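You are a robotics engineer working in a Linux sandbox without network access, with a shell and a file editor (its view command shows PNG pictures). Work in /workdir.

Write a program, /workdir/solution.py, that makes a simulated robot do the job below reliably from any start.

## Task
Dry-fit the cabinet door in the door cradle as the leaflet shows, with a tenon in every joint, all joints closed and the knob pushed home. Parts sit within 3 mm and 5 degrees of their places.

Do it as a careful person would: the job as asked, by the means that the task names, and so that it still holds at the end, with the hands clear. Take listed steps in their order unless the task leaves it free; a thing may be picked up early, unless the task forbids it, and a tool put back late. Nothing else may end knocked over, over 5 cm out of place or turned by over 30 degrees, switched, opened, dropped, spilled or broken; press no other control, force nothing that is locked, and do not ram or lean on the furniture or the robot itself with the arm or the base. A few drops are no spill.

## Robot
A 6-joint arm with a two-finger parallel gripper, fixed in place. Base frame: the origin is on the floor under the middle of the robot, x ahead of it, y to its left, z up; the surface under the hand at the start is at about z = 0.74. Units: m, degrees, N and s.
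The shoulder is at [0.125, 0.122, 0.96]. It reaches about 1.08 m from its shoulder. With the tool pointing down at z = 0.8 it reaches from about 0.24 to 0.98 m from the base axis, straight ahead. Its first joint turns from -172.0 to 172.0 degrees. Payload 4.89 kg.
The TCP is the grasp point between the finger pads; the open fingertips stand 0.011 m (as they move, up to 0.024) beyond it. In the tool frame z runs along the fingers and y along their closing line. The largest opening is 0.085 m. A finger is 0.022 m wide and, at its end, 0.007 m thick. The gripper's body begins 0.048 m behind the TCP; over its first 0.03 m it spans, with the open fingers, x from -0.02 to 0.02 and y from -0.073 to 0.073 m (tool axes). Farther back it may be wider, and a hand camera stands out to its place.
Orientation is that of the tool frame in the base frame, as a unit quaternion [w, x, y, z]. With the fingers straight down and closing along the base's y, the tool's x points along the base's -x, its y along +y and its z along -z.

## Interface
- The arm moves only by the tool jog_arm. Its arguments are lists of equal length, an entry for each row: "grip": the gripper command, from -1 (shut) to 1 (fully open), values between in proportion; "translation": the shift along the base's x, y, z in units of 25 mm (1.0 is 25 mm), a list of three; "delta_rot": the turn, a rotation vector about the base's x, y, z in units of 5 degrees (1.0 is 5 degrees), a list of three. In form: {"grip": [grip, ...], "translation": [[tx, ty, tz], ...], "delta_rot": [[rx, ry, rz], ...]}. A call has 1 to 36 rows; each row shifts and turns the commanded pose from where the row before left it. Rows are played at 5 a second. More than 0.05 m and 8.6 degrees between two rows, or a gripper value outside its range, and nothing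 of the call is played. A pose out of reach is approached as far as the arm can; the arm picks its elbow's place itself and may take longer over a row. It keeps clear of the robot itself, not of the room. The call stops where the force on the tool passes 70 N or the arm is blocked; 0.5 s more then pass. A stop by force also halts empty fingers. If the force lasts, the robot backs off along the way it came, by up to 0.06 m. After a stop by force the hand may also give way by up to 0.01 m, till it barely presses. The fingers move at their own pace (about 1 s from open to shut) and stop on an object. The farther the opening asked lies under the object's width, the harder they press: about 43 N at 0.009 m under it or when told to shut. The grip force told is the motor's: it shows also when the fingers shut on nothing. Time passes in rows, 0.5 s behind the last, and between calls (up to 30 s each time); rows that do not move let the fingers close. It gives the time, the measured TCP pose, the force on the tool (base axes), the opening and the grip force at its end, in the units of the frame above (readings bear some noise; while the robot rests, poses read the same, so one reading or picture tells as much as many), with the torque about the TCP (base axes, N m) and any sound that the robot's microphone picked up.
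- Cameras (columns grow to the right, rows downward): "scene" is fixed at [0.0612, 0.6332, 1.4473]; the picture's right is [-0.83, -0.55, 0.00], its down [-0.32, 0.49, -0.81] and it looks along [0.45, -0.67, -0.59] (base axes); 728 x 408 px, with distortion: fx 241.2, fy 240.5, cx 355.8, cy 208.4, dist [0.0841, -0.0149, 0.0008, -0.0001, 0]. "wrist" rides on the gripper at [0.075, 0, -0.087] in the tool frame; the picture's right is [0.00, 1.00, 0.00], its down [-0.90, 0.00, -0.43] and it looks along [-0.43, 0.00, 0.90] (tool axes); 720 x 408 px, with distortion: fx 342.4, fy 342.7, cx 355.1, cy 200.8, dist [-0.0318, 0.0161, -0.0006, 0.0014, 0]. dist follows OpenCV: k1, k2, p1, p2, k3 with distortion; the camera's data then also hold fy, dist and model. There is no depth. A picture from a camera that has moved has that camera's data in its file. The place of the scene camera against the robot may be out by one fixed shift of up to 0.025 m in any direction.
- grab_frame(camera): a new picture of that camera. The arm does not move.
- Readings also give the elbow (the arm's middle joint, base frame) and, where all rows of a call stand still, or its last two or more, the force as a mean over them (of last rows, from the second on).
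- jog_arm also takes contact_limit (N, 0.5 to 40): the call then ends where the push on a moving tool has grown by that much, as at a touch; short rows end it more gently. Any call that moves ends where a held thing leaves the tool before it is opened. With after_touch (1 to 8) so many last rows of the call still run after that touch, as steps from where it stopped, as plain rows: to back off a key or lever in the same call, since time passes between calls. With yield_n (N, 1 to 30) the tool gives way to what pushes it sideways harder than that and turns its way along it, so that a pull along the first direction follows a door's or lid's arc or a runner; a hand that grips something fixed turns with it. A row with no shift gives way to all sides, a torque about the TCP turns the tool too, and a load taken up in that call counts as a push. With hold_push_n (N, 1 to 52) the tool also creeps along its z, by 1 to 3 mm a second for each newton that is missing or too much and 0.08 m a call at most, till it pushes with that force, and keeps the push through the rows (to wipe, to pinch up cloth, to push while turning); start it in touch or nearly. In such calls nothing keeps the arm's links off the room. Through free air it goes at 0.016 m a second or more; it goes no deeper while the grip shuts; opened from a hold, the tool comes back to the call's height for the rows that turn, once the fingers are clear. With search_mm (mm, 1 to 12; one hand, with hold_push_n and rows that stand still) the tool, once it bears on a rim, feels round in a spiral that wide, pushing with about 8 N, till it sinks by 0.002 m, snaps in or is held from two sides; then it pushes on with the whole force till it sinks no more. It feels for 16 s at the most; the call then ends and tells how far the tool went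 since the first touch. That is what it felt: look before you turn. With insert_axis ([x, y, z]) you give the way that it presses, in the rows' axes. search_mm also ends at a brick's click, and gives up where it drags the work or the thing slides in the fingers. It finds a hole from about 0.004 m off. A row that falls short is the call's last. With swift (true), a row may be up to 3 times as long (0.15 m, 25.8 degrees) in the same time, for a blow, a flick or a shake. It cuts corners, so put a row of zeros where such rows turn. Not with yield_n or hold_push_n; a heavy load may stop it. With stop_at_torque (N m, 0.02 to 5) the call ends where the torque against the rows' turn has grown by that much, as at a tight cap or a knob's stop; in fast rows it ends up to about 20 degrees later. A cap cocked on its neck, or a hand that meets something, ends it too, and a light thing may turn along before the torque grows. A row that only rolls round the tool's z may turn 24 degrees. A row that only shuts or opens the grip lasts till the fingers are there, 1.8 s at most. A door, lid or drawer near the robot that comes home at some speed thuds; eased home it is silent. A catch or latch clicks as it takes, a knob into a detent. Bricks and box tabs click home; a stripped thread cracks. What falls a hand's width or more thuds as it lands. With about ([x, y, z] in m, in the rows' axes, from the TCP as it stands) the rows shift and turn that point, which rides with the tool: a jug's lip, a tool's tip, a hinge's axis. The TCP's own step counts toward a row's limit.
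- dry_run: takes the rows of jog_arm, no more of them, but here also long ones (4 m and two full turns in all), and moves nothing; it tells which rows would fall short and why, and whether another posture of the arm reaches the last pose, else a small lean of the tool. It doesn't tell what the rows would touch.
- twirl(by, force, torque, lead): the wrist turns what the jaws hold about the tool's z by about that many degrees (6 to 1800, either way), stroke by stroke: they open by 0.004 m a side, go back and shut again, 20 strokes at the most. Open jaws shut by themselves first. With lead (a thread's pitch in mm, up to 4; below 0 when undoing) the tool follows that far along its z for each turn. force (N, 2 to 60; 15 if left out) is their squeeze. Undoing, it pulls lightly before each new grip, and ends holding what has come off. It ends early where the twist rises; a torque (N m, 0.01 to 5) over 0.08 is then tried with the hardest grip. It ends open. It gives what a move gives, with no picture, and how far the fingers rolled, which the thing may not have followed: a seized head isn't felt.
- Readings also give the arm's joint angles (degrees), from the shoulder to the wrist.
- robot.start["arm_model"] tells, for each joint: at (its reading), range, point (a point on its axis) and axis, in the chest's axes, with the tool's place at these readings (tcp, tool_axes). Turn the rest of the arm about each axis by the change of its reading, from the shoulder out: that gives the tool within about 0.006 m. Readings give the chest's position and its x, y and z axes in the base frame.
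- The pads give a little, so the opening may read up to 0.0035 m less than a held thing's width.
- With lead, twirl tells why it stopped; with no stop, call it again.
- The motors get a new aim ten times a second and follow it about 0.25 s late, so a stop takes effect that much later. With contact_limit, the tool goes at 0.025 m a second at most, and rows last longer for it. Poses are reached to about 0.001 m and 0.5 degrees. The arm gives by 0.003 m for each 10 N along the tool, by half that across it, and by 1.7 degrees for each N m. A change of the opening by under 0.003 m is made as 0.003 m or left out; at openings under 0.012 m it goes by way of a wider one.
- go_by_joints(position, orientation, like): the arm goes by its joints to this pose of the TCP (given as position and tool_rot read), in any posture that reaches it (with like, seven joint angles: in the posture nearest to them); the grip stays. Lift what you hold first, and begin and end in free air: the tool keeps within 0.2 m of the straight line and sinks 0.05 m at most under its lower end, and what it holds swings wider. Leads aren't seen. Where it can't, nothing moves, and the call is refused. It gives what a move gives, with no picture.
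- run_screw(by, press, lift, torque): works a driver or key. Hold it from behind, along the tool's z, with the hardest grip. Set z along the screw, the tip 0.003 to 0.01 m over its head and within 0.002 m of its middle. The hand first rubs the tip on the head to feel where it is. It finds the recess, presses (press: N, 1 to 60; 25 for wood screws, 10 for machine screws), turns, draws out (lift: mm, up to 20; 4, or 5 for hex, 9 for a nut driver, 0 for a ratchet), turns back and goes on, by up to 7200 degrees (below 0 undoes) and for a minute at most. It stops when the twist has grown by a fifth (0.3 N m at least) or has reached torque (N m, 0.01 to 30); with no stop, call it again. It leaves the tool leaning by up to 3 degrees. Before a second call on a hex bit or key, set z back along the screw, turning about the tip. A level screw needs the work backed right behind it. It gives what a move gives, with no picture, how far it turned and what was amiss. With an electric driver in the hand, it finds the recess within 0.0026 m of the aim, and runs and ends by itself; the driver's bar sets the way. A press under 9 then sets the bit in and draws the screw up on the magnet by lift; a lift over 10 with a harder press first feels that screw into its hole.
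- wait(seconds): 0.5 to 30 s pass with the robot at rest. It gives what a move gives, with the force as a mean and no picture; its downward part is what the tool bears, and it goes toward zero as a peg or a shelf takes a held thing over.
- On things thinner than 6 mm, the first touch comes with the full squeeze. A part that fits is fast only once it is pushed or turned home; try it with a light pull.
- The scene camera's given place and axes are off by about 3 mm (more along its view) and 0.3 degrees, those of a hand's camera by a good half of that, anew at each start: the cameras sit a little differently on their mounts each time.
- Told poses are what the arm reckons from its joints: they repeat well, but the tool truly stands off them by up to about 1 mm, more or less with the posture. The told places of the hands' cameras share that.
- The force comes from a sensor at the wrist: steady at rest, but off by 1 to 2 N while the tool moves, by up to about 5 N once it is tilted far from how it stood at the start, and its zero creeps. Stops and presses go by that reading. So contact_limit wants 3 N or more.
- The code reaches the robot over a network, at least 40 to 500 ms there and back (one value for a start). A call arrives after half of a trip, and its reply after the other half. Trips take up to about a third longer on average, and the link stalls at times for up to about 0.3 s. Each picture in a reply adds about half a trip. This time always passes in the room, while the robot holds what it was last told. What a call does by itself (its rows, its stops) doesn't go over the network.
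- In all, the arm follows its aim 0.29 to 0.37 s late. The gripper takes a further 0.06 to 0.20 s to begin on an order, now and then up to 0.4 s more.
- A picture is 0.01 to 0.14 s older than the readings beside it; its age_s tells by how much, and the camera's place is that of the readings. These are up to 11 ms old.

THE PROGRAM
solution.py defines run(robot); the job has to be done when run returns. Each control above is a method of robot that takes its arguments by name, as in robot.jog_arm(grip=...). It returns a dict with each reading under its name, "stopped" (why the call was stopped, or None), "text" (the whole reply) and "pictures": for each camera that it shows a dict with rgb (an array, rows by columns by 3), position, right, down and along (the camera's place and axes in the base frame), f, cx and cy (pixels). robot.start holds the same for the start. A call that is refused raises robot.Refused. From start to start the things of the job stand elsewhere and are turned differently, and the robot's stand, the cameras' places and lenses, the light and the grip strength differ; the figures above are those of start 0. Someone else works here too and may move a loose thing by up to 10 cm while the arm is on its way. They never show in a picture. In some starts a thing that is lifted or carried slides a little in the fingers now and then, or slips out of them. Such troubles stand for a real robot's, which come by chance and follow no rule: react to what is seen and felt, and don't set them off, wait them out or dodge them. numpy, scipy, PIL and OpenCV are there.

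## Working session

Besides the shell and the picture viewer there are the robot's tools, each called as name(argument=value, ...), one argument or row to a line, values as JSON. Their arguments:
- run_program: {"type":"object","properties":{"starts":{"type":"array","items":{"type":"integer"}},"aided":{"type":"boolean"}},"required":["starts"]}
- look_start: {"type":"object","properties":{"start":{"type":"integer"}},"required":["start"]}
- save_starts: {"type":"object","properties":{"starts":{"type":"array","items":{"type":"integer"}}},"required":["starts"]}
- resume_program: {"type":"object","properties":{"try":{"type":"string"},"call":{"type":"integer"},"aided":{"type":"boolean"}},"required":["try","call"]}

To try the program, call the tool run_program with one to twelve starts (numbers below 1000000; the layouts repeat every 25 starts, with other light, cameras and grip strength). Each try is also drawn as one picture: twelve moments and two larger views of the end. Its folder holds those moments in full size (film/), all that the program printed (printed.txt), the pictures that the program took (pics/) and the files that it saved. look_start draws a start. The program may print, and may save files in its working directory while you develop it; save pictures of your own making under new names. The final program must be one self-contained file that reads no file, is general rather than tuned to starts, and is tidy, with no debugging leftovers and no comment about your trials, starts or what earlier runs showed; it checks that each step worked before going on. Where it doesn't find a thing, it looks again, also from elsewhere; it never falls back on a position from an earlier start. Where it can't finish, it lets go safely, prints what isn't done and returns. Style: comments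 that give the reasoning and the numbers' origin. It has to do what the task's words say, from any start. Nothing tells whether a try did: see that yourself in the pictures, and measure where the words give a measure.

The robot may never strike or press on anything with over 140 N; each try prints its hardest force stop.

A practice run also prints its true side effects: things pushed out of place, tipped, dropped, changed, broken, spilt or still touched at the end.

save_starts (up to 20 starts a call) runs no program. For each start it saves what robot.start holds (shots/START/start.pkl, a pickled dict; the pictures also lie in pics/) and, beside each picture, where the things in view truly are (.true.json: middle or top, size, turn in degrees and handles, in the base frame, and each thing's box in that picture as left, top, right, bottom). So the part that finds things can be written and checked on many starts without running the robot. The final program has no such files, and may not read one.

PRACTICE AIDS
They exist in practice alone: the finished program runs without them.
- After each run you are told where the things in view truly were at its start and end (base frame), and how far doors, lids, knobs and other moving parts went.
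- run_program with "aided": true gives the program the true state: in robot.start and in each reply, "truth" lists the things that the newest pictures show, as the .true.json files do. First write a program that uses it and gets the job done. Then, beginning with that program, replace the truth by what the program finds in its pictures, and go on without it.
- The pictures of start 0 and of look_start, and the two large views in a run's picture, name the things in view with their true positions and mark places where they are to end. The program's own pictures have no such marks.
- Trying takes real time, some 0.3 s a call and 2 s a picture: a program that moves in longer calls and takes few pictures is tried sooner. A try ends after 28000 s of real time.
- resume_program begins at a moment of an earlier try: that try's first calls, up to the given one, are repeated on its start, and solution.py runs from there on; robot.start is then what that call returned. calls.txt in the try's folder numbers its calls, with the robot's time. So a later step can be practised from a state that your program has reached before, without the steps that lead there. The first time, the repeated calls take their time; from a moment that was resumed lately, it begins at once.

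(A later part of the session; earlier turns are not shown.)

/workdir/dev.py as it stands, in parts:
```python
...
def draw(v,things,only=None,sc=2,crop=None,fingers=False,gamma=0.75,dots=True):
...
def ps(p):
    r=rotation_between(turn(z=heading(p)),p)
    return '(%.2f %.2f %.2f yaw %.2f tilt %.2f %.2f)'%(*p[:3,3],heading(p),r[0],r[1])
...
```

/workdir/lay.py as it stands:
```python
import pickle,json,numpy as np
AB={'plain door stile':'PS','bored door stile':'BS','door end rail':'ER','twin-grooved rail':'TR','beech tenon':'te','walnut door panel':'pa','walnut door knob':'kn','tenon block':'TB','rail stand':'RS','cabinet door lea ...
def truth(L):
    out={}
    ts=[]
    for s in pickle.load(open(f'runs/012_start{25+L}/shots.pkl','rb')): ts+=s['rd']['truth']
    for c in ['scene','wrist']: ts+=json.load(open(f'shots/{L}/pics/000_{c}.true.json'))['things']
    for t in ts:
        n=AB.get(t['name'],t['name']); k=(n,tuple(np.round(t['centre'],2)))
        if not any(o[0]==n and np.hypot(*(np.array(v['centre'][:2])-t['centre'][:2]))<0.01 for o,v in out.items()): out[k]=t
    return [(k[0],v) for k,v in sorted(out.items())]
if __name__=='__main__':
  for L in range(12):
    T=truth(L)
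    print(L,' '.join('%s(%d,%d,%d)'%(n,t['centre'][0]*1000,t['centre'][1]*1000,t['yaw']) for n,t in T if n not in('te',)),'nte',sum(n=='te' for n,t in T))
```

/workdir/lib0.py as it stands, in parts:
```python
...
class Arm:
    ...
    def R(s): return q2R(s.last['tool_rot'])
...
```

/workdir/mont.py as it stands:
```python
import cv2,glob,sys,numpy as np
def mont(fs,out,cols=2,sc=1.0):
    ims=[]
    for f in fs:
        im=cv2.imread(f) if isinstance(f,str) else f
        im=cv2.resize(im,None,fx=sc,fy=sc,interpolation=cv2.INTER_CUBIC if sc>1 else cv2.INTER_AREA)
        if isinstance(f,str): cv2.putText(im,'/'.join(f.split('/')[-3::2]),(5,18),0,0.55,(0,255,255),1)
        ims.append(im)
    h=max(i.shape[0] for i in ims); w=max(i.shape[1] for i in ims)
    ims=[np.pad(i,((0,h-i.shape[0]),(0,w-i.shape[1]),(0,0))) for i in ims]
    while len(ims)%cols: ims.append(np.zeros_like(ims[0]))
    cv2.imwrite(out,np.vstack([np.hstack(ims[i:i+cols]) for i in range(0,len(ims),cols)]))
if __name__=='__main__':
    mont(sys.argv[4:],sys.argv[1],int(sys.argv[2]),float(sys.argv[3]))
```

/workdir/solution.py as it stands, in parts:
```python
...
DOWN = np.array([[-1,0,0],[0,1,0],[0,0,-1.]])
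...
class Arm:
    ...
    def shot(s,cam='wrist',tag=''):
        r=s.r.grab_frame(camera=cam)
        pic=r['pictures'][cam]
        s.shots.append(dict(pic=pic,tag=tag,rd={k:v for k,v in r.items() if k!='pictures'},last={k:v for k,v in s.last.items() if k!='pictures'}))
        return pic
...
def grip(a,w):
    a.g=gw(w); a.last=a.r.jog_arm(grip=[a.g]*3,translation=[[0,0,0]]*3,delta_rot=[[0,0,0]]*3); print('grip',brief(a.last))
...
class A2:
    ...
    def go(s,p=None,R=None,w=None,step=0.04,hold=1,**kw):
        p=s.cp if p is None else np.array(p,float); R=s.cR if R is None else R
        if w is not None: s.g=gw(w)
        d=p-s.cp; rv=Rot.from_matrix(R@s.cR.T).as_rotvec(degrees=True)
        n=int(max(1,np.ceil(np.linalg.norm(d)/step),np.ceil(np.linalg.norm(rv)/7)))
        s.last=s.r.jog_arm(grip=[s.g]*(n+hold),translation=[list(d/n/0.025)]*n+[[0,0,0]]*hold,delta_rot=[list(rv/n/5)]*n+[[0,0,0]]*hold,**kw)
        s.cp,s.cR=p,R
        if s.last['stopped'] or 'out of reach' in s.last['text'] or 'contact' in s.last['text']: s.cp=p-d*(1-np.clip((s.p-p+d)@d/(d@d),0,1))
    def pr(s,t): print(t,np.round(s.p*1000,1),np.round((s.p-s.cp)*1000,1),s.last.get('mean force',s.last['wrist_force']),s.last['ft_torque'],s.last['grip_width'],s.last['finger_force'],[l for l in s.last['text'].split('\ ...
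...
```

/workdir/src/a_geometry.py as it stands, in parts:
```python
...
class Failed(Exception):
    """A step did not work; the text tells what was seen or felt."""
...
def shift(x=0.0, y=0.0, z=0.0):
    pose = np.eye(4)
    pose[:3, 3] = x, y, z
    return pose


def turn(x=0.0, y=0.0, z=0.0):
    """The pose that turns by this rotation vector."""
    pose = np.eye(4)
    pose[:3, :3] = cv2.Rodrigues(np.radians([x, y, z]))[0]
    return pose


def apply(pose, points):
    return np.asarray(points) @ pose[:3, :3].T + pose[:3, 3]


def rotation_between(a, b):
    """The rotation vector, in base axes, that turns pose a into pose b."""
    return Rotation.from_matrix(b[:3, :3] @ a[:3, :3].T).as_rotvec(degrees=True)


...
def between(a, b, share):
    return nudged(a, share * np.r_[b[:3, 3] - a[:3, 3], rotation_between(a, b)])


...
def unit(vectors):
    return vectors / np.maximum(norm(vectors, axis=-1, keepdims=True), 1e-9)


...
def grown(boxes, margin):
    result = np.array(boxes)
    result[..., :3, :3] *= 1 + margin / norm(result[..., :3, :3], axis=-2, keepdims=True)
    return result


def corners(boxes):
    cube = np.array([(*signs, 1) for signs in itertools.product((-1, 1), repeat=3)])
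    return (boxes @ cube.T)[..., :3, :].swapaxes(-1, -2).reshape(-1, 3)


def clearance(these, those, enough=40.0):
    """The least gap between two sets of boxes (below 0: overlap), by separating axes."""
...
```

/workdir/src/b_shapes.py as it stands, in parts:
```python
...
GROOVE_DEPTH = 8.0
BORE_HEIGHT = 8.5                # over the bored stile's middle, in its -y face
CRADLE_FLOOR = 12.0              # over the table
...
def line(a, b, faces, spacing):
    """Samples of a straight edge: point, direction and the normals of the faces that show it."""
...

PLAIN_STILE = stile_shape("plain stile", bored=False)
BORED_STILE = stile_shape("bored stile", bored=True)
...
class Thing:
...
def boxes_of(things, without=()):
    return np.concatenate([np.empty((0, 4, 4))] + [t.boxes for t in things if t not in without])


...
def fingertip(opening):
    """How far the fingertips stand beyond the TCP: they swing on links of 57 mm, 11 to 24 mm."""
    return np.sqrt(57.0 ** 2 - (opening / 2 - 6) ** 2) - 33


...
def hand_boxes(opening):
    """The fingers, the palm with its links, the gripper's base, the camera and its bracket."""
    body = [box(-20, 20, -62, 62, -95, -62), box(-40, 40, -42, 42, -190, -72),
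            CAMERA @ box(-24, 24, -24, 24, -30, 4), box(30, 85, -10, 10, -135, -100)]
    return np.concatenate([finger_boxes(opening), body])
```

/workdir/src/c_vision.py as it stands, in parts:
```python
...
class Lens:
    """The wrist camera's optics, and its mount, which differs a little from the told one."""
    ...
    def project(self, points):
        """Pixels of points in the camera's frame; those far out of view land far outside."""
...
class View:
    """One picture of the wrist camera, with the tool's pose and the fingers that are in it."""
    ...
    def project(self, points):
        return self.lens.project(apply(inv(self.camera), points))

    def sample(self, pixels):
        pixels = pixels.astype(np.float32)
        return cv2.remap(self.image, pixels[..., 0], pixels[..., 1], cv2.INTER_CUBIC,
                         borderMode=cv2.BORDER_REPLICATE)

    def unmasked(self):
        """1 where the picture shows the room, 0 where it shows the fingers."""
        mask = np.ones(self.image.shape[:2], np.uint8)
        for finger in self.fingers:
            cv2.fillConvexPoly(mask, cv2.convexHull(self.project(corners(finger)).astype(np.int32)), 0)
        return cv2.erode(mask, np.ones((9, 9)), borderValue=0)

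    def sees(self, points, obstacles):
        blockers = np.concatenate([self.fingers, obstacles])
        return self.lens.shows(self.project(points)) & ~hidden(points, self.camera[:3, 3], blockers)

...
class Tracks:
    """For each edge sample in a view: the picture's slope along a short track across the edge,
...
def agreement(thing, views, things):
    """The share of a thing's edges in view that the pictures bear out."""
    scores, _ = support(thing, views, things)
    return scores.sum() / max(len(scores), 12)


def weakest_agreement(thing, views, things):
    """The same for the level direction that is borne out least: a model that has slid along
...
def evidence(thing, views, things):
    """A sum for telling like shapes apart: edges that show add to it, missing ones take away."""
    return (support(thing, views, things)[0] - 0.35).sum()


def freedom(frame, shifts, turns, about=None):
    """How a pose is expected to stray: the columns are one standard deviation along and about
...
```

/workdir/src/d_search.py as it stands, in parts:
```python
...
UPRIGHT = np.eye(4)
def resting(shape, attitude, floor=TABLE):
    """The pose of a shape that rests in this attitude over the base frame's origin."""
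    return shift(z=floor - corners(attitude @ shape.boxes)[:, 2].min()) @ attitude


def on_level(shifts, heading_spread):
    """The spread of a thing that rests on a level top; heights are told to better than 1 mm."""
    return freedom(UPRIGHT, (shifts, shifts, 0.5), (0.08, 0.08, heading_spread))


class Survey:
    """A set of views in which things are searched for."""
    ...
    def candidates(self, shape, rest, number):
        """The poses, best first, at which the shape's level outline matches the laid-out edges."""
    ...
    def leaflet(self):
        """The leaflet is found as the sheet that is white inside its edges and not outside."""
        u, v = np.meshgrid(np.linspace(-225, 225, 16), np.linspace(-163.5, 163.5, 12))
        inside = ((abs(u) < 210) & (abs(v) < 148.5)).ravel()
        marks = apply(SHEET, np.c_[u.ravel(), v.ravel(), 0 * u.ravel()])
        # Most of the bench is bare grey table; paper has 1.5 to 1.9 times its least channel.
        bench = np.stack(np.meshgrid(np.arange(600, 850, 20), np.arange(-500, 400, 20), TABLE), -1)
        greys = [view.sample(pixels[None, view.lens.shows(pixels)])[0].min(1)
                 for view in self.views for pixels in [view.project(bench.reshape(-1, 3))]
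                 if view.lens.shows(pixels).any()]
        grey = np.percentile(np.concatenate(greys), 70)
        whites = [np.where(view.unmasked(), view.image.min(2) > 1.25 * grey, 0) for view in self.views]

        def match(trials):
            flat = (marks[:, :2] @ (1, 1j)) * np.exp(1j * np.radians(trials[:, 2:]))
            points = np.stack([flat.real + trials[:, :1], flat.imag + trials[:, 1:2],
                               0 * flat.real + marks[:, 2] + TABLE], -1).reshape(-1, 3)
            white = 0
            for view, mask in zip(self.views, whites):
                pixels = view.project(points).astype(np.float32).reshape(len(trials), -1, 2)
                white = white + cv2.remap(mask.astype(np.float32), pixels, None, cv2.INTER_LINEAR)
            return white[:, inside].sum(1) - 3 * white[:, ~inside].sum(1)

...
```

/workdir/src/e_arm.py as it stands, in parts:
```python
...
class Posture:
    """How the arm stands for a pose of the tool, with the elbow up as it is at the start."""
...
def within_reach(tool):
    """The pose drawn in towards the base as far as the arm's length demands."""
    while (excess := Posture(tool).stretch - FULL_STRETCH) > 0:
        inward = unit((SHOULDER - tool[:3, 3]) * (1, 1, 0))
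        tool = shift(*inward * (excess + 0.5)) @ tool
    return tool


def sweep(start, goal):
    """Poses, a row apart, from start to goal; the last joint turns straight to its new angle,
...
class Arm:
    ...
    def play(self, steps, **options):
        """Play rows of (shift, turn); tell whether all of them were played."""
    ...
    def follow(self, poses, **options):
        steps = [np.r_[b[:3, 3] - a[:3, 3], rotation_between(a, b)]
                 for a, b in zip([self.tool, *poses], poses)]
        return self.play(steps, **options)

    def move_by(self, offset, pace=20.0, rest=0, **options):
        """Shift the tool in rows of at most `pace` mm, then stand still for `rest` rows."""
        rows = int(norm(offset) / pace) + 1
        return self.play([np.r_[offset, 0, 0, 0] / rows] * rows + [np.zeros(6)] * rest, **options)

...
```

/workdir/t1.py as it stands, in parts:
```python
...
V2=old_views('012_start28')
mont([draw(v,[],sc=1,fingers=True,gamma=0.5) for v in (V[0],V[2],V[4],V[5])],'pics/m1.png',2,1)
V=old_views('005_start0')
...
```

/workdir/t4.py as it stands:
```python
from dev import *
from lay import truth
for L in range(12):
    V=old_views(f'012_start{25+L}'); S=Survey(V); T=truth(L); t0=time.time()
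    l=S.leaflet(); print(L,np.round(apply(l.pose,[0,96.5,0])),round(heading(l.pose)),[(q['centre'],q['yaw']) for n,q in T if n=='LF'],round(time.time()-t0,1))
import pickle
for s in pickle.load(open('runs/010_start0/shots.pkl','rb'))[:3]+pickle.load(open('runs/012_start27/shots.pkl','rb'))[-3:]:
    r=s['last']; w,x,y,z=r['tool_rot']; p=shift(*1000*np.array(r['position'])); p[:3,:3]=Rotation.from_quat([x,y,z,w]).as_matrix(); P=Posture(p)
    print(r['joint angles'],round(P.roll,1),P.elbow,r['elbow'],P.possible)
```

```bash
cd /workdir && python3 - <<'E'
s=open('src/d_search.py').read()
a=s.index("        # Most of the bench is bare"); b=s.index("        def match(trials):")
s=s[:a]+'''        # In its least channel paper is the brightest thing in view; table and oak stay under 80 %.
        least = [view.image.min(2) * view.unmasked() for view in self.views]
        paper = np.percentile(least, 99.7)
        whites = [np.clip((image / paper - 0.74) / 0.12, 0, 1).astype(np.float32) for image in least]

'''+s[b:]
s=s.replace("cv2.remap(mask.astype(np.float32), pixels","cv2.remap(mask, pixels")
open('src/d_search.py','w').write(s)
E
python3 t4.py | head -12
cat > src/f_hand.py <<'E'
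# ---------------------------------------------------------------------------------------------
# Handling: getting about without touching, and taking, carrying and letting go of parts
# ---------------------------------------------------------------------------------------------

TABLE_TOP = box(300, 1400, -900, 900, TABLE - 40, TABLE)
OVER_LOOSE_PARTS = TABLE + 155  # a panel in the stand, the tallest of them, ends 132 mm up
ROOMY = 25.0                    # the gap kept on the way, where there is that much room
SEEN = 0.42                     # a thing that is there agrees by 0.55 to 0.9, others by under 0.35


class Grasp:
    """A way to hold a part: the tool's pose in the part's frame, and the width between the pads."""

    def __init__(self, tool, width, bite, pitch, cost):
        self.tool, self.width, self.bite, self.pitch, self.cost = tool, width, bite, pitch, cost
        self.spare = 20.0  # how much wider the fingers come down

    @property
    def opening(self):
        return min(WIDEST, self.width + self.spare)


def grasps(part):
    """The ways to take a part from above as it now rests, the plainest first.

    The pads must lie flat on two faces, so the tool may only lean about their closing line.
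    `bite` is how far down from the top they reach.
    """
    options = []
    up = np.rint(unit(np.eye(3)[abs(part.pose[2, :3]).argmax()] * part.pose[2, :3]))
    for closing in (X, -X, Y, -Y, Z, -Z):
        if closing @ up or (part.shape is KNOB and closing[2]):
            continue
        frame = np.eye(4)
        frame[:3, :3] = np.c_[np.cross(closing, up), closing, up]
        length, width, height = 2 * abs(frame[:3, :3].T @ part.shape.half)
        if width > WIDEST - 12:
            continue
        bites = {PLAIN_STILE: (24, 14), BORED_STILE: (24, 14), TENON: (15, 11),
                 KNOB: (15,)}.get(part.shape, (32, 18))
        offsets = (0, -35, 35, -70, 70) if length > 200 else (0,)
        for bite, offset, pitch in itertools.product(bites, offsets, range(-50, 51, 10)):
            cost = ((pitch / 25) ** 2 + abs(offset) / 25 + 0.6 * (bite != bites[0])
                    + 3 * (closing[1] == 0))
            tool = (frame @ shift(offset, 0, (height - bite) / 2) @ turn(y=pitch) @ DOWN
                    @ shift(z=bite / 2 - fingertip(width)))
            options.append(Grasp(tool, width, bite, pitch, cost))
    return sorted(options, key=lambda grasp: grasp.cost)


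class Hand:
    """The arm among the things: it knows where they are and what it holds."""

    def __init__(self, robot):
        self.arm = Arm(robot)
        self.things = []
        self.room = np.array([TABLE_TOP])  # and the wall, once the leaflet shows where that is
        self.held = None
        self.grasp = None
        self.in_tool = None  # the held part's pose in the tool frame

    # ----- Getting about

    def obstacles(self, without=()):
        return np.concatenate([self.room, boxes_of(self.things, [self.held, *without])])

    def load(self):
        """The boxes that move with the tool."""
        boxes = hand_boxes(max(self.arm.opening, self.arm.asked))
        return np.concatenate([boxes, self.in_tool @ self.held.shape.boxes]) if self.held else boxes

    @staticmethod
    def gap(tools, load, obstacles):
        """The least gap over these poses of the tool; -inf if the arm cannot take one of them."""
        postures = [Posture(tool) for tool in tools]
        if not all(posture.possible for posture in postures):
            return -np.inf
        boxes = [tool @ load for tool in tools] + [posture.boxes() for posture in postures]
        return clearance(np.concatenate(boxes), obstacles)

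    def routes(self, start, goal, load):
        """Lists of corners from start to goal, the lowest first.  Long ways lead over the height
        of all loose parts, since one of them may have been moved since it was seen."""
        if norm(goal[:2, 3] - start[:2, 3]) < 130 and norm(rotation_between(start, goal)) < 25:
            yield [goal]
        hang = max(end[2, 3] - corners(end @ load)[:, 2].min() for end in (start, goal))
        for height in OVER_LOOSE_PARTS + hang + np.arange(0, 240, 30):
            over = [within_reach(shift(z=max(0, height - end[2, 3])) @ end) for end in (start, goal)]
            yield [*over, goal]
            inner = [shift(*unit((SHOULDER - end[:3, 3]) * (1, 1, 0)) * 90) @ end for end in over]
            yield [over[0], *inner, over[1], goal]

    def travel(self, goal):
        """Go to a pose of the tool by the first route that is no tighter than its own two ends."""
        start, load, obstacles = self.arm.tool, self.load(), self.obstacles()
        at_start, at_goal = (max(0, self.gap([end], load, obstacles)) for end in (start, goal))
        best, best_lack = None, np.inf
        for route in self.routes(start, goal, load):
            legs = [sweep(a, b) for a, b in zip([start, *route], route)
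                    if norm(a[:3, 3] - b[:3, 3]) + norm(rotation_between(a, b)) > 0.01]
            path = [start, *itertools.chain(*legs)]
            path = [between(a, b, share) for a, b in zip(path, path[1:]) for share in (0.5, 1)]
            lack = 0
            for tool in path:
                # Away from either end the gap must open up.
                wanted = min(ROOMY, *(gap - 1 + norm(tool[:3, 3] - end[:3, 3]) / 8
                                      for gap, end in ((at_start, start), (at_goal, goal))))
                gap = self.gap([tool], load, obstacles)
                lack = max(lack, np.inf if gap < min(wanted, 3) else wanted - gap)
                if lack >= best_lack:
                    break
            if lack < best_lack:
                best, best_lack = legs, lack
            if best_lack == 0:
                break
        if best is None:
            raise Failed("there is no clear way for the arm")
        for leg in best:
            if not self.arm.follow(leg):
                raise Failed(f"the arm was stopped on its way ({self.arm.reading['stopped']})")

    def settle(self, goal, points, tolerance):
        """Correct the tool till these points (tool frame) are where the goal pose has them.

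        The arm lands some 0.4 mm off, differently for every aim; so it takes part of the error
        at a time, and stops at the first landing that is good enough.
        """
        self.arm.follow([goal])
        for attempt in range(7):
            errors = apply(goal, points) - apply(self.arm.tool, points)
            if norm(errors * (1, 1, 0.5), axis=1).max() < tolerance * (1 + attempt / 6):
                break
            twist = rotation_between(self.arm.tool, goal)
            twist *= 0.7 * (norm(twist) > 0.12)  # less than that is the reading's rounding
            lever = apply(self.arm.tool, points).mean(0) - self.arm.tool[:3, 3]
            self.arm.play([np.r_[0.7 * errors.mean(0) - np.cross(np.radians(twist), lever), twist]])

    # ----- Looking

    def look(self):
        view = self.arm.look()
        if self.held:
            self.held.pose = view.tool @ self.in_tool
        return view

    @staticmethod
    def viewpoint(spot, attitude, height, aside=0.0):
        """The tool, turned as `attitude`, with its camera `height` over a spot and as nearly above
        it as the upper, finger-free half of the picture allows."""
        lean = np.degrees(np.arctan2(attitude[2, 0], -attitude[2, 2]))
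        angle = np.radians(np.clip(lean + 4, 7, 26))
        ray = attitude[:3, :3] @ (-np.sin(angle), 0, np.cos(angle))
        tool = attitude.copy()
        tool[:3, 3] = spot + ray * height / ray[2] + attitude[:3, :3] @ (aside * Y - CAMERA[:3, 3])
        return within_reach(tool)

    def look_at(self, spots, attitude, height, asides=(-35, 35)):
        """Views of each spot from two sides, each from as low as leaves the hand in free air."""
        views = []
        for spot in spots:
            asides = asides[::-1]
            for aside in asides:
                for rise in range(0, 180, 20):
                    tool = self.viewpoint(spot, attitude, height + rise, aside)
                    if self.gap([tool], self.load(), self.obstacles()) > 14:
                        self.travel(tool)
                        views.append(self.look())
                        break
        if not views:
            raise Failed("there is no room to look")
        return views

    # ----- Taking and letting go

    def rate(self, grasp, pose, rise, obstacles):
        """The cost of holding a part at this pose and of coming and going by `rise` over it."""
        tools = [shift(z=z) @ pose @ grasp.tool for z in (0, max(rise, grasp.bite + 6))]
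        stretch = max(Posture(tool).stretch for tool in tools)
        gap = self.gap(tools, hand_boxes(grasp.opening), obstacles)
        # The fingers always come within 4 mm of the top that a tenon goes into.
        if gap < 1.5:
            return np.inf
        return max(0, 12 - gap) / 2.5 + max(0, stretch - 790) / 12

    def plan(self, part, goals, rise, obstacles, goal_obstacles):
        """The cheapest (cost, grasp, goal pose) to take a part and to bring it to one of the goals."""
        best = (np.inf, None, None)
        for grasp in grasps(part):
            if grasp.cost >= best[0]:
                break
            if clearance(grasp.tool @ hand_boxes(grasp.opening), part.shape.boxes) < 3:
                continue
            taking = grasp.cost + self.rate(grasp, part.pose, 22, obstacles)
            for goal in goals if taking < best[0] else []:
                cost = taking + self.rate(grasp, goal, rise, goal_obstacles)
                if cost < best[0]:
                    best = cost, grasp, goal
        return best

    def take(self, part, grasp):
        """Look at the part once more from just above, take it and lift it."""
        arm = self.arm
        arm.grip(grasp.opening)
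        views = []
        if part.shape is BORED_STILE:  # its blank top tells nothing of where it is lengthwise
            ends = apply(part.pose, [(x, 0, part.shape.half[2]) for x in (-140, 140)])
            views = self.look_at(ends, part.pose @ grasp.tool, 170, asides=(0,))
        for rise in (grasp.bite + 70, grasp.bite + 16):
            self.travel(within_reach(shift(z=rise) @ part.pose @ grasp.tool))
            views.append(self.look())
            spread = on_level(2.5, 1 if part.shape.half.max() > 100 else 2.5)
            fit(part, views, self.things, spread)
            if agreement(part, views[-1:], self.things) < SEEN:
                raise Lost(part)
        fit(part, views[-1:] if part.shape is not BORED_STILE else views, self.things,
            on_level(0.4, 0.3), search=False)

        tool = part.pose @ grasp.tool
        self.settle(shift(z=grasp.bite + 6) @ tool, [(0, 0, 20)], 0.6)
        if not arm.move_by(tool[:3, 3] - arm.tool[:3, 3], pace=4, contact_limit=6):
            arm.move_by(15 * Z)
            raise Lost(part)
        before = arm.tool
        arm.grip(0)
        if abs(arm.opening - grasp.width) > 2.5:
            arm.grip(grasp.opening)
            arm.move_by((grasp.bite + 8) * Z)
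            raise Lost(part)
        arm.holding = arm.opening

        # The pads bring the part into their middle and square to them; they leave the rest as it was.
        error = inv(before) @ part.pose @ grasp.tool
        pitch = rotation_between(UPRIGHT, error)[1]
        self.in_tool = shift(error[0, 3], 0, error[2, 3]) @ turn(y=pitch) @ inv(grasp.tool)
        self.held, self.grasp = part, grasp
        arm.move_by(22 * Z, pace=8)

    def check_hold(self, views):
        """Measure the part in the fingers, where it may have slid."""
        part = self.held
        for view in views:
            pose = view.tool @ self.in_tool
            pads = apply(view.tool, (0, 0, 12)) - pose[:3, 3]
            results = []
            for shifts, turns in (((0.3, 0.3, 0.4), (0.2, 0.25, 0.2)), ((2, 0.3, 3), (0.2, 2.5, 0.2))):
                part.pose = pose
                results.append((fit(part, [view], self.things, freedom(view.tool, shifts, turns, pads)),
                                part.pose))
            slid = results[1][0] > results[0][0] + 0.1
            part.pose = results[slid][1]
            self.in_tool = inv(view.tool) @ part.pose

    def let_go(self):
        part, grasp = self.held, self.grasp
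        part.pose = self.arm.tool @ self.in_tool
        self.held = None
        self.arm.grip(grasp.opening)
        self.arm.move_by((grasp.bite + 6) * Z, pace=8)


class Lost(Failed):
    """A part is not where it was last seen."""

    def __init__(self, part):
        super().__init__(f"the {part.shape.name} is not where it was seen")
        self.part = part


E
cat > src/g_job.py <<'E'
# ---------------------------------------------------------------------------------------------
# The job
# ---------------------------------------------------------------------------------------------

class Seat:
    """A part's place in the door.

    `pose` is in the cradle's frame, `depth` is the way from first touch to home, and `guides`
    lists the (seat, x) whose parts it meets there first; None stands for the cradle.
    """

    def __init__(self, name, shape, pose, depth, guides):
        self.name, self.shape, self.pose, self.depth, self.guides = name, shape, pose, depth, guides
        self.part = None


def door_seats():
    """The seats in the order of the leaflet."""
    stile_top = CRADLE_FLOOR + 45
    rail_top = stile_top + 110
    proud = 40 - MORTISE_DEPTH  # how far a tenon stands out
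    sides = ("first", "middle", "last")
    bottom = Seat("plain stile", PLAIN_STILE, shift(z=stile_top - 22.5), 22, [(None, -135), (None, 135)])
    lower = [Seat(f"{side} lower tenon", TENON, shift(x, 0, stile_top + proud - 20), MORTISE_DEPTH,
                  [(bottom, x - 7), (bottom, x + 7)]) for side, x in zip(sides, MORTISES)]
    rails = [Seat(f"{side} rail", END_RAIL if x else TWIN_RAIL,
                  shift(x, 0, stile_top + 55) @ turn(z=180 * (x > 0)), proud, [(tenon, x)])
             for side, x, tenon in zip(sides, MORTISES, lower)]
    panels = [Seat(f"{side} panel", PANEL, shift(x, 0, stile_top - GROOVE_DEPTH + 62),
                   110 + GROOVE_DEPTH, [(a, x - 45), (b, x + 45)])
              for side, x, a, b in zip(sides[::2], (-63.5, 63.5), rails, rails[1:])]
    upper = [Seat(f"{side} upper tenon", TENON, shift(x, 0, rail_top + proud - 20), MORTISE_DEPTH,
                  [(rail, x - 7), (rail, x + 7)]) for side, x, rail in zip(sides, MORTISES, rails)]
    top = Seat("bored stile", BORED_STILE, shift(z=rail_top + 22.5), proud, list(zip(upper, MORTISES)))
    return [bottom, *lower, *rails, *panels, *upper, top]


class Job:
    def __init__(self, robot):
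        self.hand = Hand(robot)
        self.arm = self.hand.arm
        self.things = self.hand.things
        self.seats = door_seats()
        self.cradle = None
        self.knob_home = False

    def loose(self, shape):
        built = [seat.part for seat in self.seats]
        return [thing for thing in self.things if thing.shape is shape and thing not in built]

    # ----- Finding the things

    def survey(self):
        """Twelve overlapping views of the bench, from above the leaflet's top (265 mm)."""
        self.arm.grip(WIDEST)
        views = []
        for row, (x, tilt) in enumerate(((520, 20), (670, 12), (820, 0))):
            for y in (-450, -210, 30, 270)[::1 - row % 2 * 2]:
                self.hand.travel(within_reach(shift(x, y, TABLE + 350) @ turn(y=tilt) @ DOWN))
                views.append(self.hand.look())
        return Survey(views)

    def look_closer(self, thing):
        """Two views of a thing from either side, with the hand over all loose parts."""
        spot = thing.place * (1, 1, 0) + Z * corners(thing.boxes)[:, 2].max()
        outward = np.degrees(np.arctan2(spot[1], spot[0]))
        attitude = turn(z=outward) @ turn(y=np.interp(norm(spot[:2]), (750, 1000), (10, -12))) @ DOWN
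        return self.hand.look_at([spot], attitude, OVER_LOOSE_PARTS + 125 - spot[2], asides=(-55, 55))

    def find(self, survey, variants, number=1, floors=(TABLE,)):
        """Find things of like outline; `variants` lists the (shape, turn) that they may prove to be."""
        shape = variants[0][0]
        spread = on_level(2, 1 if shape.half.max() > 100 else 4)
        ranked = []
        for floor in floors:
            rest = shift(z=floor) if shape is CRADLE else resting(shape, UPRIGHT, floor)
            for score, pose in survey.candidates(shape, rest, 6 + 2 * number):
                thing = Thing(shape, pose)
                if self.has_room(thing, floor):
                    fit(thing, survey.views, self.things, spread)
                    ranked.append((score + weakest_agreement(thing, survey.views, self.things), floor, thing))
        found = []
        for score, floor, thing in sorted(ranked, key=lambda entry: -entry[0])[:number + 4]:
            if len(found) == number or not self.has_room(thing, floor):
                continue
            close = self.look_closer(thing)
            views = survey.views + close
            fit(thing, views, self.things, spread)
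            thing = max((Thing(shape, thing.pose @ turned) for shape, turned in variants),
                        key=lambda variant: evidence(variant, views, self.things))
            fit(thing, views, self.things, spread, search=False)
            if weakest_agreement(thing, close, self.things) > SEEN:
                found.append(thing)
                self.things.append(thing)
        return found

    def has_room(self, thing, floor):
        """Whether a thing could be there: clear of what is known, and with something under it."""
        known = boxes_of(self.things)
        if floor > TABLE and clearance(shift(z=-3) @ thing.boxes, known) > 0:
            return False
        return clearance(grown(thing.boxes, -3), known) > 0

    def calibrate(self):
        """Find the camera's true mount from views of the cradle with the hand turned three ways."""
        views = []
        for yaw, x, height in ((0, -135, 280), (0, 135, 280), (90, 135, 290), (90, -135, 290),
                               (-90, -135, 290), (-90, 135, 290), (0, 0, 330)):
            attitude = turn(z=yaw) @ turn(y=5) @ DOWN
            views += self.hand.look_at([apply(self.cradle.pose, (x, 0, 20))], attitude, height, (0,))
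        # The told mount is good to about 2 mm and 0.2 degrees.
        fit(self.cradle, views, self.things, on_level(2, 0.5),
            mount_spread=freedom(UPRIGHT, (2, 2, 2), (0.2, 0.2, 0.2)))
        return views

    def face_cradle(self, views):
        """Turn the cradle's model so that its -y is the side on which KNOB SIDE is printed."""
        x, y = np.meshgrid(np.arange(-36, 37, 1.0), np.arange(35, 42, 1.0))
        ink = []
        for side in (-1, 1):
            points = apply(self.cradle.pose, np.c_[x.ravel(), side * y.ravel(), 0.5 + CRADLE_FLOOR + 0 * x.ravel()])
            contrasts = [0.0]
            for view in views:
                seen = view.sees(points, grown(boxes_of(self.things, [self.cradle]), 4))
                if seen.mean() > 0.4:
                    red = view.sample(view.project(points[seen])[None])[0, :, 0]
                    contrasts.append(abs(np.diff(red)).mean() / red.mean())
            ink.append(np.percentile(contrasts, 75))
        if ink[1] > ink[0]:
            self.cradle.pose = self.cradle.pose @ turn(z=180)

    def fill_holder(self, holder, shape, places, views):
        for place in places:
            part = Thing(shape, holder.pose @ shift(*place))
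            self.things.append(part)
        for part in self.loose(shape):
            if fit(part, views, self.things, on_level(0.7, 0.7)) < SEEN - 0.1:
                self.things.remove(part)

    def find_everything(self):
        survey = self.survey()
        leaflet = survey.leaflet()
        self.things.append(leaflet)
        wall = leaflet.place[0] + 215
        self.hand.room = np.array([TABLE_TOP, box(wall, wall + 100, -900, 900, TABLE, 1600)])
        both_ways = [UPRIGHT, turn(z=180)]

        self.cradle, = self.find(survey, [(CRADLE, UPRIGHT)])
        views = self.calibrate()
        block, = self.find(survey, [(BLOCK, way) for way in both_ways])
        self.fill_holder(block, TENON, [(x, y, 20) for x, y in SOCKETS], survey.views)
        stand, = self.find(survey, [(STAND, way) for way in both_ways])
        self.fill_holder(stand, PANEL, [(0, y, 58) for y in SLOTS], survey.views)
        self.find(survey, [(BORED_STILE, way) for way in both_ways] + [(PLAIN_STILE, UPRIGHT)], 2)
        self.find(survey, [(TWIN_RAIL, UPRIGHT)] + [(END_RAIL, way) for way in both_ways], 3)
        self.find(survey, [(KNOB, UPRIGHT)], floors=(TABLE, TABLE + CRADLE_FLOOR))
        self.face_cradle(survey.views + views)

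    # ----- Building

    def mouth(self, seat):
        """Where (base frame) the part's lower end meets its guides, if these stand as drawn."""
        height = seat.pose[2, 3] - seat.shape.half[2] + seat.depth
        return apply(self.cradle.pose, [(x, 0, height) for _, x in seat.guides])

    def entry(self, seat):
        """The part's pose at first touch, following its guides as they were last seen."""
        drawn = self.mouth(seat)
        seen = [apply(guide.part.pose @ inv(self.cradle.pose @ guide.pose), point) if guide else point
                for (guide, _), point in zip(seat.guides, drawn)]
        off = (seen - drawn) @ self.cradle.pose[:3, :3]
        xs = np.array([x for _, x in seat.guides]) - seat.pose[0, 3]
        slope = np.polyfit(xs, off[:, 1], 1)[0] if len(xs) > 1 else 0.0
        off[:, 1] -= slope * xs
        middle = (off.max(0) + off.min(0)) / 2
        return self.cradle.pose @ shift(*middle + seat.depth * Z) @ seat.pose @ turn(z=np.degrees(slope))

    def spots(self, points):
        return points if norm(points[0] - points[-1]) > 120 else [points.mean(0)]

    def sight(self, seat, attitude):
        """With the part in hand, measure it and its guides in the same pictures."""
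        hand = self.hand
        mouth = self.mouth(seat)
        lowest = hand.in_tool @ seat.shape.boxes
        camera_over_part = (attitude @ CAMERA)[2, 3] - corners(attitude @ lowest)[:, 2].min()
        views = hand.look_at(self.spots(mouth), attitude, camera_over_part + 18)
        hand.check_hold(views[-2:])
        guides = {guide.part if guide else self.cradle for guide, _ in seat.guides}
        for guide in guides:
            held_by_view = HeldViews(views, hand)
            spread = freedom(guide.pose, (0.6, 0.6, 0.4), (0.15, 0.15, 0.3 if guide.shape.half[0] > 100 else 0.8))
            if fit(guide, held_by_view, [t for t in self.things if t is not hand.held], spread) < SEEN - 0.1:
                raise Failed(f"the {guide.shape.name} that is to take the {seat.name} does not show")

    def insert(self, seat, symmetry):
        hand, arm = self.hand, self.arm
        half = seat.shape.half
        ends = apply(hand.in_tool @ inv(symmetry), [(x, 0, -half[2]) for x in (-half[0], half[0])])
        entry = self.entry(seat) @ symmetry @ inv(hand.in_tool)
        hand.travel(shift(z=16) @ entry)
        across = self.cradle.pose[:3, :3]
        for offset in ((0, 0), (0, 0.7), (0, -0.7), (0.8, 0), (-0.8, 0), (0, 1.4), (0, -1.4), (1.6, 0), (-1.6, 0)):
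            hand.settle(shift(*across @ (*offset, 2.5)) @ entry, ends, 0.28)
            arm.move_by(0 * Z, rest=2)
            free = arm.wrench
            blocked = False
            for step in (3.5, 1.5, 1.5):
                arm.move_by(-step * Z, pace=2, rest=2)
                push = arm.wrench - free
                note("probe", offset, arm.tool[:3, 3] - entry[:3, 3], push[:3] @ across, push[3:] @ across)
                if push[2] > 4 or norm(push[3:]) > 0.3:
                    blocked = True
                    break
            if not blocked:
                break
            arm.move_by(6.5 * Z)
        else:
            raise Failed(f"the {seat.name} does not go in")
        home = entry[2, 3] - seat.depth
        for offset in ((0, 0.5), (0, -1), (0.6, 0.5), (-1.2, 0), (0.6, 1), (0, -2), None):
            arm.move_by((home - 5 - arm.tool[2, 3]) * Z, pace=3.5, contact_limit=8)
            note("down", arm.tool[2, 3] - home, arm.wrench, arm.reading["stopped"] is not None)
            if arm.tool[2, 3] < home + 2:
                return
            if offset is None:
                raise Failed(f"the {seat.name} sticks {arm.tool[2, 3] - home:.0f} mm short of home")
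            arm.move_by(1.5 * Z)
            arm.move_by(across @ (*offset, 0))

    def check(self, seat, part, attitude):
        """Look at a part that was let go; it must be where its guides put it."""
        expected = shift(z=-seat.depth) @ self.entry(seat)
        half = seat.shape.half
        part.pose = expected
        top = apply(expected, [(x, 0, half[2]) for x in (20 - half[0], half[0] - 20)])
        views = self.hand.look_at(self.spots(top), attitude, 135)
        slant = 0.2 if half[0] > 100 else 0.6
        seen = fit(part, views, self.things, freedom(expected, (1, 1, 1), (0.5, slant, slant)))
        off = inv(expected) @ part.pose
        note("check", seen, off[:3, 3], rotation_between(UPRIGHT, off))
        if seen < SEEN - 0.1 or abs(off[:3, 3]).max() > 2.2:
            raise Failed(f"the {seat.name} does not sit in its place")

    def fill(self, seat):
        hand = self.hand
        goals = [self.cradle.pose @ seat.pose @ symmetry for symmetry in seat.shape.symmetries
                 if symmetry[2, 2] > 0]
        plans = []
        for part in self.loose(seat.shape):
            obstacles = hand.obstacles([part])
            cost, grasp, goal = hand.plan(part, goals, seat.depth + 20, obstacles, obstacles)
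            plans.append((cost + norm(part.place[:2]) / 500, part, grasp, goal))
        cost, part, grasp, goal = min(plans, key=lambda plan: plan[0])
        note("plan", seat.name, cost, grasp and (grasp.pitch, grasp.bite, grasp.width))
        if grasp is None:
            raise Failed(f"the {seat.name} cannot be reached")
        hand.take(part, grasp)
        hand.check_hold([hand.look()])
        self.sight(seat, goal @ grasp.tool)
        self.insert(seat, inv(self.cradle.pose @ seat.pose) @ goal)
        hand.let_go()
        self.check(seat, part, goal @ grasp.tool)
        seat.part = part

    def run(self):
        self.find_everything()
        for seat in self.seats:
            self.fill(seat)


def HeldViews(views, hand):
    for view in views:
        view.fingers = np.concatenate([view.fingers, grown(view.tool @ hand.in_tool @ hand.held.shape.boxes, 1)])
    return views


def run(robot):
    Job(robot).run()
E
cat > src/z_debug.py <<'E'

# ---- development only
import pickle as _pk, traceback as _tb, time as _time
_LOG=[]; _REC=[]; _VIEWS=[]; _JOB=[]
def _f(a):
    if isinstance(a,(float,np.floating)): return '%.2f'%a
    if isinstance(a,np.ndarray): return '['+' '.join('%.2f'%v for v in a.ravel())+']'
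    return str(a)
def note(*a): _LOG.append('%d %s'%(_N[0],' '.join(map(_f,a))))
_N=[0]
_look=Arm.look
def _lk(self):
    v=_look(self); v.id=len(_VIEWS); v.call=_N[0]; _VIEWS.append(v); return v
Arm.look=_lk
_fit=fit
def fit(thing,views,things,spread,*a,**k):
    before=thing.pose; r=_fit(thing,views,things,spread,*a,**k)
    _REC.append(dict(name=thing.shape.name,before=before,after=thing.pose,views=[v.id for v in views],things=[(t.shape.name,t.pose) for t in things if t is not thing],spread=spread,score=r,call=_N[0],mount=views[0].lens.mount,by=_tb.extract_stack()[-2].name))
    return r
class _Count:
    def __init__(s,r): s._r=r; s.start=r.start; s.Refused=r.Refused; s.truth=[]
    def __getattr__(s,n):
        def f(**k):
            r=getattr(s._r,n)(**k); _N[0]+=1
            if n=='grab_frame': s.truth.append(r.get('truth'))
            if r.get('stopped') and 'as much as was asked' not in r['stopped']: note('STOP',r['stopped'][:200])
            for l in r['text'].split('\n'):
                if 'heard' in l or 'out of reach' in l: note('TEXT',l[:160])
            return r
        return f
_init=Job.__init__
def _ini(self,robot): _init(self,robot); _JOB.append(self)
Job.__init__=_ini
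_run=run
def run(robot):
    t=_time.process_time(); c=_Count(robot)
    try: (globals().get('experiment') or _run)(c)
    except Exception: _LOG.append(_tb.format_exc()[-900:]); print(_LOG[-1][-300:])
    j=_JOB[-1]
    _pk.dump(dict(rec=_REC,views=[dict(tool=v.tool,fingers=v.fingers,call=v.call) for v in _VIEWS],truth=c.truth,things=[(t.shape.name,t.pose) for t in j.things],seats=[j.things.index(s.part) if s.part else None for s in j.seats],mount=j.arm.lens.mount,room=j.hand.room),open('rec.pkl','wb'))
    open('log.txt','w').write('\n'.join(_LOG)+'\n')
    print('cpu',round(_time.process_time()-t),'seats',sum(s.part is not None for s in j.seats))
E
cat > build.sh <<'E'
#!/bin/bash
cd /workdir
if [ "$1" = final ]; then cat src/[a-y]_*.py | grep -v '^ *note(' > solution.py; else cat src/[a-z]_*.py $1 > solution.py; fi
python3 -m py_compile solution.py
E
chmod +x build.sh; ./build.sh
```

```text
0 [1003.  -71.  740.] -94 [([1.001, -0.072, 0.873], -94.0)] 0.3
1 [ 957. -240.  740.] -90 [([0.956, -0.246, 0.873], -89.0)] 0.3
2 [1132.  -46.  740.] -86 [([1.131, -0.034, 0.873], -87.0)] 0.3
3 [1103.   45.  740.] -96 [] 0.3
4 [1017. -118.  740.] -108 [([1.065, -0.118, 0.873], -89.0)] 0.3
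5 [1138. -127.  740.] -92 [] 0.3
6 [1059.  -30.  740.] -88 [([1.07, -0.024, 0.873], -88.0)] 0.3
7 [ 952. -135.  740.] -91 [([0.951, -0.127, 0.873], -91.0)] 0.3
8 [1067. -170.  740.] -83 [([1.068, -0.18, 0.873], -83.0)] 0.3
9 [973. -45. 740.] -89 [([0.974, -0.033, 0.873], -88.0)] 0.3
10 [1042. -159.  740.] -95 [([1.041, -0.166, 0.873], -96.0)] 0.3
11 [1095.   12.  740.] -90 [([1.095, 0.023, 0.873], -90.0)] 0.3
```

run_program(
  starts=[25],
  aided=true,
)

```text
start 25: the program ran to its end; ended at 170 s after 127 calls; force stops 0; side effects: pd hinge stile is still touched; picture: runs/015_start25/film.png
truly, at the start (base frame, m): plain door stile middle [0.817, -0.089, 0.762], turned 100.0 degrees; bored door stile middle [0.524, -0.125, 0.762], turned 96.0 degrees; door end rail middle [0.55, 0.08, 0.795], turned 67.0 degrees; beech tenon middle [0.706, -0.358, 0.772], turned -71.0 degrees; beech tenon middle [0.779, -0.401, 0.772], turned -71.0 degrees; twin-grooved rail middle [0.551, 0.352, 0.795], turned -156.0 degrees; beech tenon middle [0.727, -0.419, 0.772], turned -71.0 degrees; beech tenon middle [0.81, -0.323, 0.772], turned -71.0 degrees; door end rail middle [0.893, 0.206, 0.795], turned -136.0 degrees; beech tenon middle [0.758, -0.341, 0.772], turned -71.0 degrees; beech tenon middle [0.831, -0.384, 0.772], turned -71.0 degrees; walnut door panel middle [0.71, 0.2, 0.81], turned -90.0 degrees; walnut door panel middle [0.77, 0.2, 0.81], turned -90.0 degrees; walnut door knob middle [0.607, -0.161, 0.76], turned 156.0 degrees; rail stand middle [0.65, 0.2, 0.752], turned -90.0 degrees
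truly, at the end (base frame, m): plain door stile middle [0.817, -0.089, 0.784], turned 100.0 degrees; bored door stile middle [0.524, -0.125, 0.762], turned 96.0 degrees; door end rail middle [0.55, 0.08, 0.795], turned 67.0 degrees; beech tenon middle [0.706, -0.358, 0.772], turned -71.0 degrees; beech tenon middle [0.779, -0.401, 0.772], turned -71.0 degrees; twin-grooved rail middle [0.551, 0.352, 0.795], turned -156.0 degrees; beech tenon middle [0.727, -0.419, 0.772], turned -71.0 degrees; beech tenon middle [0.81, -0.323, 0.772], turned -71.0 degrees; door end rail middle [0.893, 0.206, 0.795], turned -136.0 degrees; beech tenon middle [0.758, -0.341, 0.772], turned -71.0 degrees; beech tenon middle [0.831, -0.384, 0.772], turned -71.0 degrees; walnut door panel middle [0.71, 0.2, 0.81], turned -90.0 degrees; walnut door panel middle [0.77, 0.2, 0.81], turned -90.0 degrees; walnut door knob middle [0.607, -0.161, 0.76], turned 156.0 degrees; cabinet door leaflet middle [1.001, -0.072, 0.873], turned -94.0 degrees; tenon block middle [0.74, -0.381, 0.752], turned -71.0 degrees
~~~~~^^^^^^
  File "solution.py", line 1352, in fill
    hand.check_hold([hand.look()])
    ~~~~~~~~~~~~~~~^^^^^^^^^^^^^^^
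  File "solution.py", line 1075, in check_hold
    part.pose = results[slid][1]
                ~~~~~~~^^^^^^
TypeError: list indices must be integers or slices, not numpy.bool

cpu 12 seats 0
```

```bash
cd /workdir && wc -l src/* && sed -i 's/slid = results\[1\]\[0\] > results\[0\]\[0\] + 0.1/slid = int(results[1][0] > results[0][0] + 0.1)/' src/f_hand.py && cat > rec.py <<'E'
from dev import *
import json,os
SH={s.name:s for s in (PLAIN_STILE,BORED_STILE,END_RAIL,TWIN_RAIL,TENON,PANEL,KNOB,CRADLE,BLOCK,STAND,LEAFLET)}
class Run:
    def __init__(s,name):
        s.d=sorted(glob.glob(f'/workdir/runs/*{name}*'))[-1]; s.R=pickle.load(open(s.d+'/rec.pkl','rb')); s.rec=s.R['rec']
        s.files=sorted(glob.glob(s.d+'/pics/*_wrist.png'),key=lambda f:int(os.path.basename(f).split('_')[0]))[-len(s.R['views']):]; s.cache={}; s.lens=None
    def view(s,i):
        if i not in s.cache:
            f=s.files[i]; pic=json.load(open(f[:-3]+'json')); pic['rgb']=cv2.imread(f)[...,::-1].copy()
            if s.lens is None: s.lens=Lens(pic); s.lens.mount=s.R['mount']
            v=View(s.lens,pic,s.R['views'][i]['tool'][:3,3],85); v.fingers=s.R['views'][i]['fingers']; v.rgb=pic['rgb']; v.id=i; s.cache[i]=v
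        return s.cache[i]
    def scene(s,k):
        r=s.rec[k]; t=Thing(SH[r['name']],r['after']); return t,[s.view(i) for i in r['views']],[Thing(SH[n],p) for n,p in r['things']]
    def list(s,by=None,a=0,b=None):
        for k,r in list(enumerate(s.rec))[a:b]:
            if by and r['by'] not in by: continue
            d=inv(r['before'])@r['after']
            print(k,'c%d'%r['call'],r['by'],r['name'],'v%d'%r['views'][-1],'%.2f'%r['score'],np.round(r['after'][:3,3],1),'d',d[:3,3],rotation_between(UPRIGHT,d))
    def show(s,ks,out='pics/m1.png',cols=3,size=(240,170),sc=2,last=2,at=None,**kw):
        ims=[]
        for k in ks:
            t,V,T=s.scene(k)
            for v in V[-last:]:
                tr=Tracks(v,t,T,2); c=at if at is not None else tr.points.mean(0) if tr.count else t.place
                im=draw(v,T,[t],sc=sc,crop=(c,*size),**kw); cv2.putText(im,f'{k} v{v.id}',(4,16),0,0.55,(0,255,255),1); ims.append(im)
        mont(ims,out,cols,1)
E
python3 - <<'E'
from rec import *
r=Run('015'); print(len(r.files)); 
for n,p in r.R['things']: print(n,ps(p))
r.list(by=('take','calibrate','fill_holder','check_hold'))
mont([r.view(i).rgb[...,::-1] for i in range(12)],'pics/m1.png',4,0.55)
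E
cat runs/015*/log.txt | head -5
```

```text
  120 src/a_geometry.py
  222 src/b_shapes.py
  237 src/c_vision.py
  102 src/d_search.py
  144 src/e_arm.py
  268 src/f_hand.py
  279 src/g_job.py
   42 src/z_debug.py
 1414 total
40
leaflet (908.17 -52.17 740.00 yaw -94.63 tilt 0.00 0.00)
cradle (709.92 -99.93 738.32 yaw -90.05 tilt -0.04 0.02)
tenon block (740.11 -380.86 750.14 yaw -71.38 tilt -0.04 -0.08)
tenon (706.49 -358.97 769.92 yaw -71.02 tilt -0.04 -0.08)
tenon (726.67 -419.93 769.91 yaw -71.40 tilt -0.04 -0.08)
tenon (758.60 -341.11 769.92 yaw -71.14 tilt -0.04 -0.07)
tenon (779.39 -402.14 769.70 yaw -71.05 tilt -0.04 -0.08)
tenon (810.66 -323.47 770.09 yaw -71.15 tilt -0.04 -0.07)
tenon (831.02 -383.73 770.22 yaw -71.32 tilt -0.04 -0.08)
stand (530.08 199.86 750.27 yaw 89.99 tilt -0.16 -0.09)
bored stile (523.54 -124.83 761.23 yaw 95.72 tilt -0.06 0.14)
plain stile (816.39 -88.91 782.97 yaw 100.15 tilt 0.04 -0.21)
end rail (893.60 205.78 793.68 yaw -135.94 tilt -0.11 -0.10)
twin-grooved rail (551.43 351.96 793.63 yaw 23.32 tilt 0.13 0.04)
end rail (549.78 79.94 793.58 yaw 66.67 tilt -0.03 0.10)
knob (606.66 -161.15 758.59 yaw 35.17 tilt -0.00 -0.01)
8 c64 calibrate cradle v20 0.80 [709.9 -99.9 738.3] d [-0.57  2.09 -0.03] [-0.05  0.07 -0.12]
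19 c70 fill_holder tenon v11 0.64 [ 706.5 -359.   769.9] d [ 0.55  0.16 -0.16] [-0.    0.01  0.35]
20 c70 fill_holder tenon v11 0.65 [ 726.7 -419.9  769.9] d [ 0.76 -0.19 -0.24] [ 0.    0.   -0.02]
21 c70 fill_holder tenon v11 0.64 [ 758.6 -341.1  769.9] d [ 0.26  0.25 -0.21] [-0.01  0.01  0.24]
22 c70 fill_holder tenon v11 0.71 [ 779.4 -402.1  769.7] d [ 0.74  0.45 -0.52] [-0.    0.01  0.32]
23 c70 fill_holder tenon v11 0.64 [ 810.7 -323.5  770.1] d [ 0.17  0.2  -0.11] [-0.    0.01  0.23]
24 c70 fill_holder tenon v11 0.68 [ 831.  -383.7  770.2] d [-0.22  0.25 -0.05] [-0.    0.    0.06]
33 c76 fill_holder panel v11 0.13 [472.2 200.2 808.2] d [ 0.17 -2.18 -0.02] [0.02 0.   0.65]
34 c76 fill_holder panel v11 0.15 [408.9 200.3 808.2] d [0.22 1.04 0.09] [-0.01 -0.   -0.16]
66 c117 take plain stile v37 0.96 [816.6 -89.2 761.5] d [-0.1   0.62  0.47] [-0.    0.    0.01]
67 c120 take plain stile v38 0.96 [816.6 -89.3 761.8] d [-0.09  0.03  0.3 ] [ 0.    0.06 -0.01]
68 c120 take plain stile v38 0.97 [816.6 -89.3 761.8] d [0.04 0.01 0.02] [-0.    0.03 -0.01]
69 c127 check_hold plain stile v39 0.91 [816.4 -88.9 783. ] d [-0.1   0.19 -0.26] [-0.02  0.01 -0.19]
70 c127 check_hold plain stile v39 0.91 [816.4 -88.9 783. ] d [-0.09  0.19 -0.33] [-0.02  0.06 -0.19]
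112 plan plain stile 1.64 (0, 24, np.float64(20.0))
Traceback (most recent call last):
  File "solution.py", line 1409, in run
    try: (globals().get('experiment') or _run)(c)
         ~~~~~~~~~~~~~~~~~~~~~~~~~~~~~~~~~~~~~^^^
```

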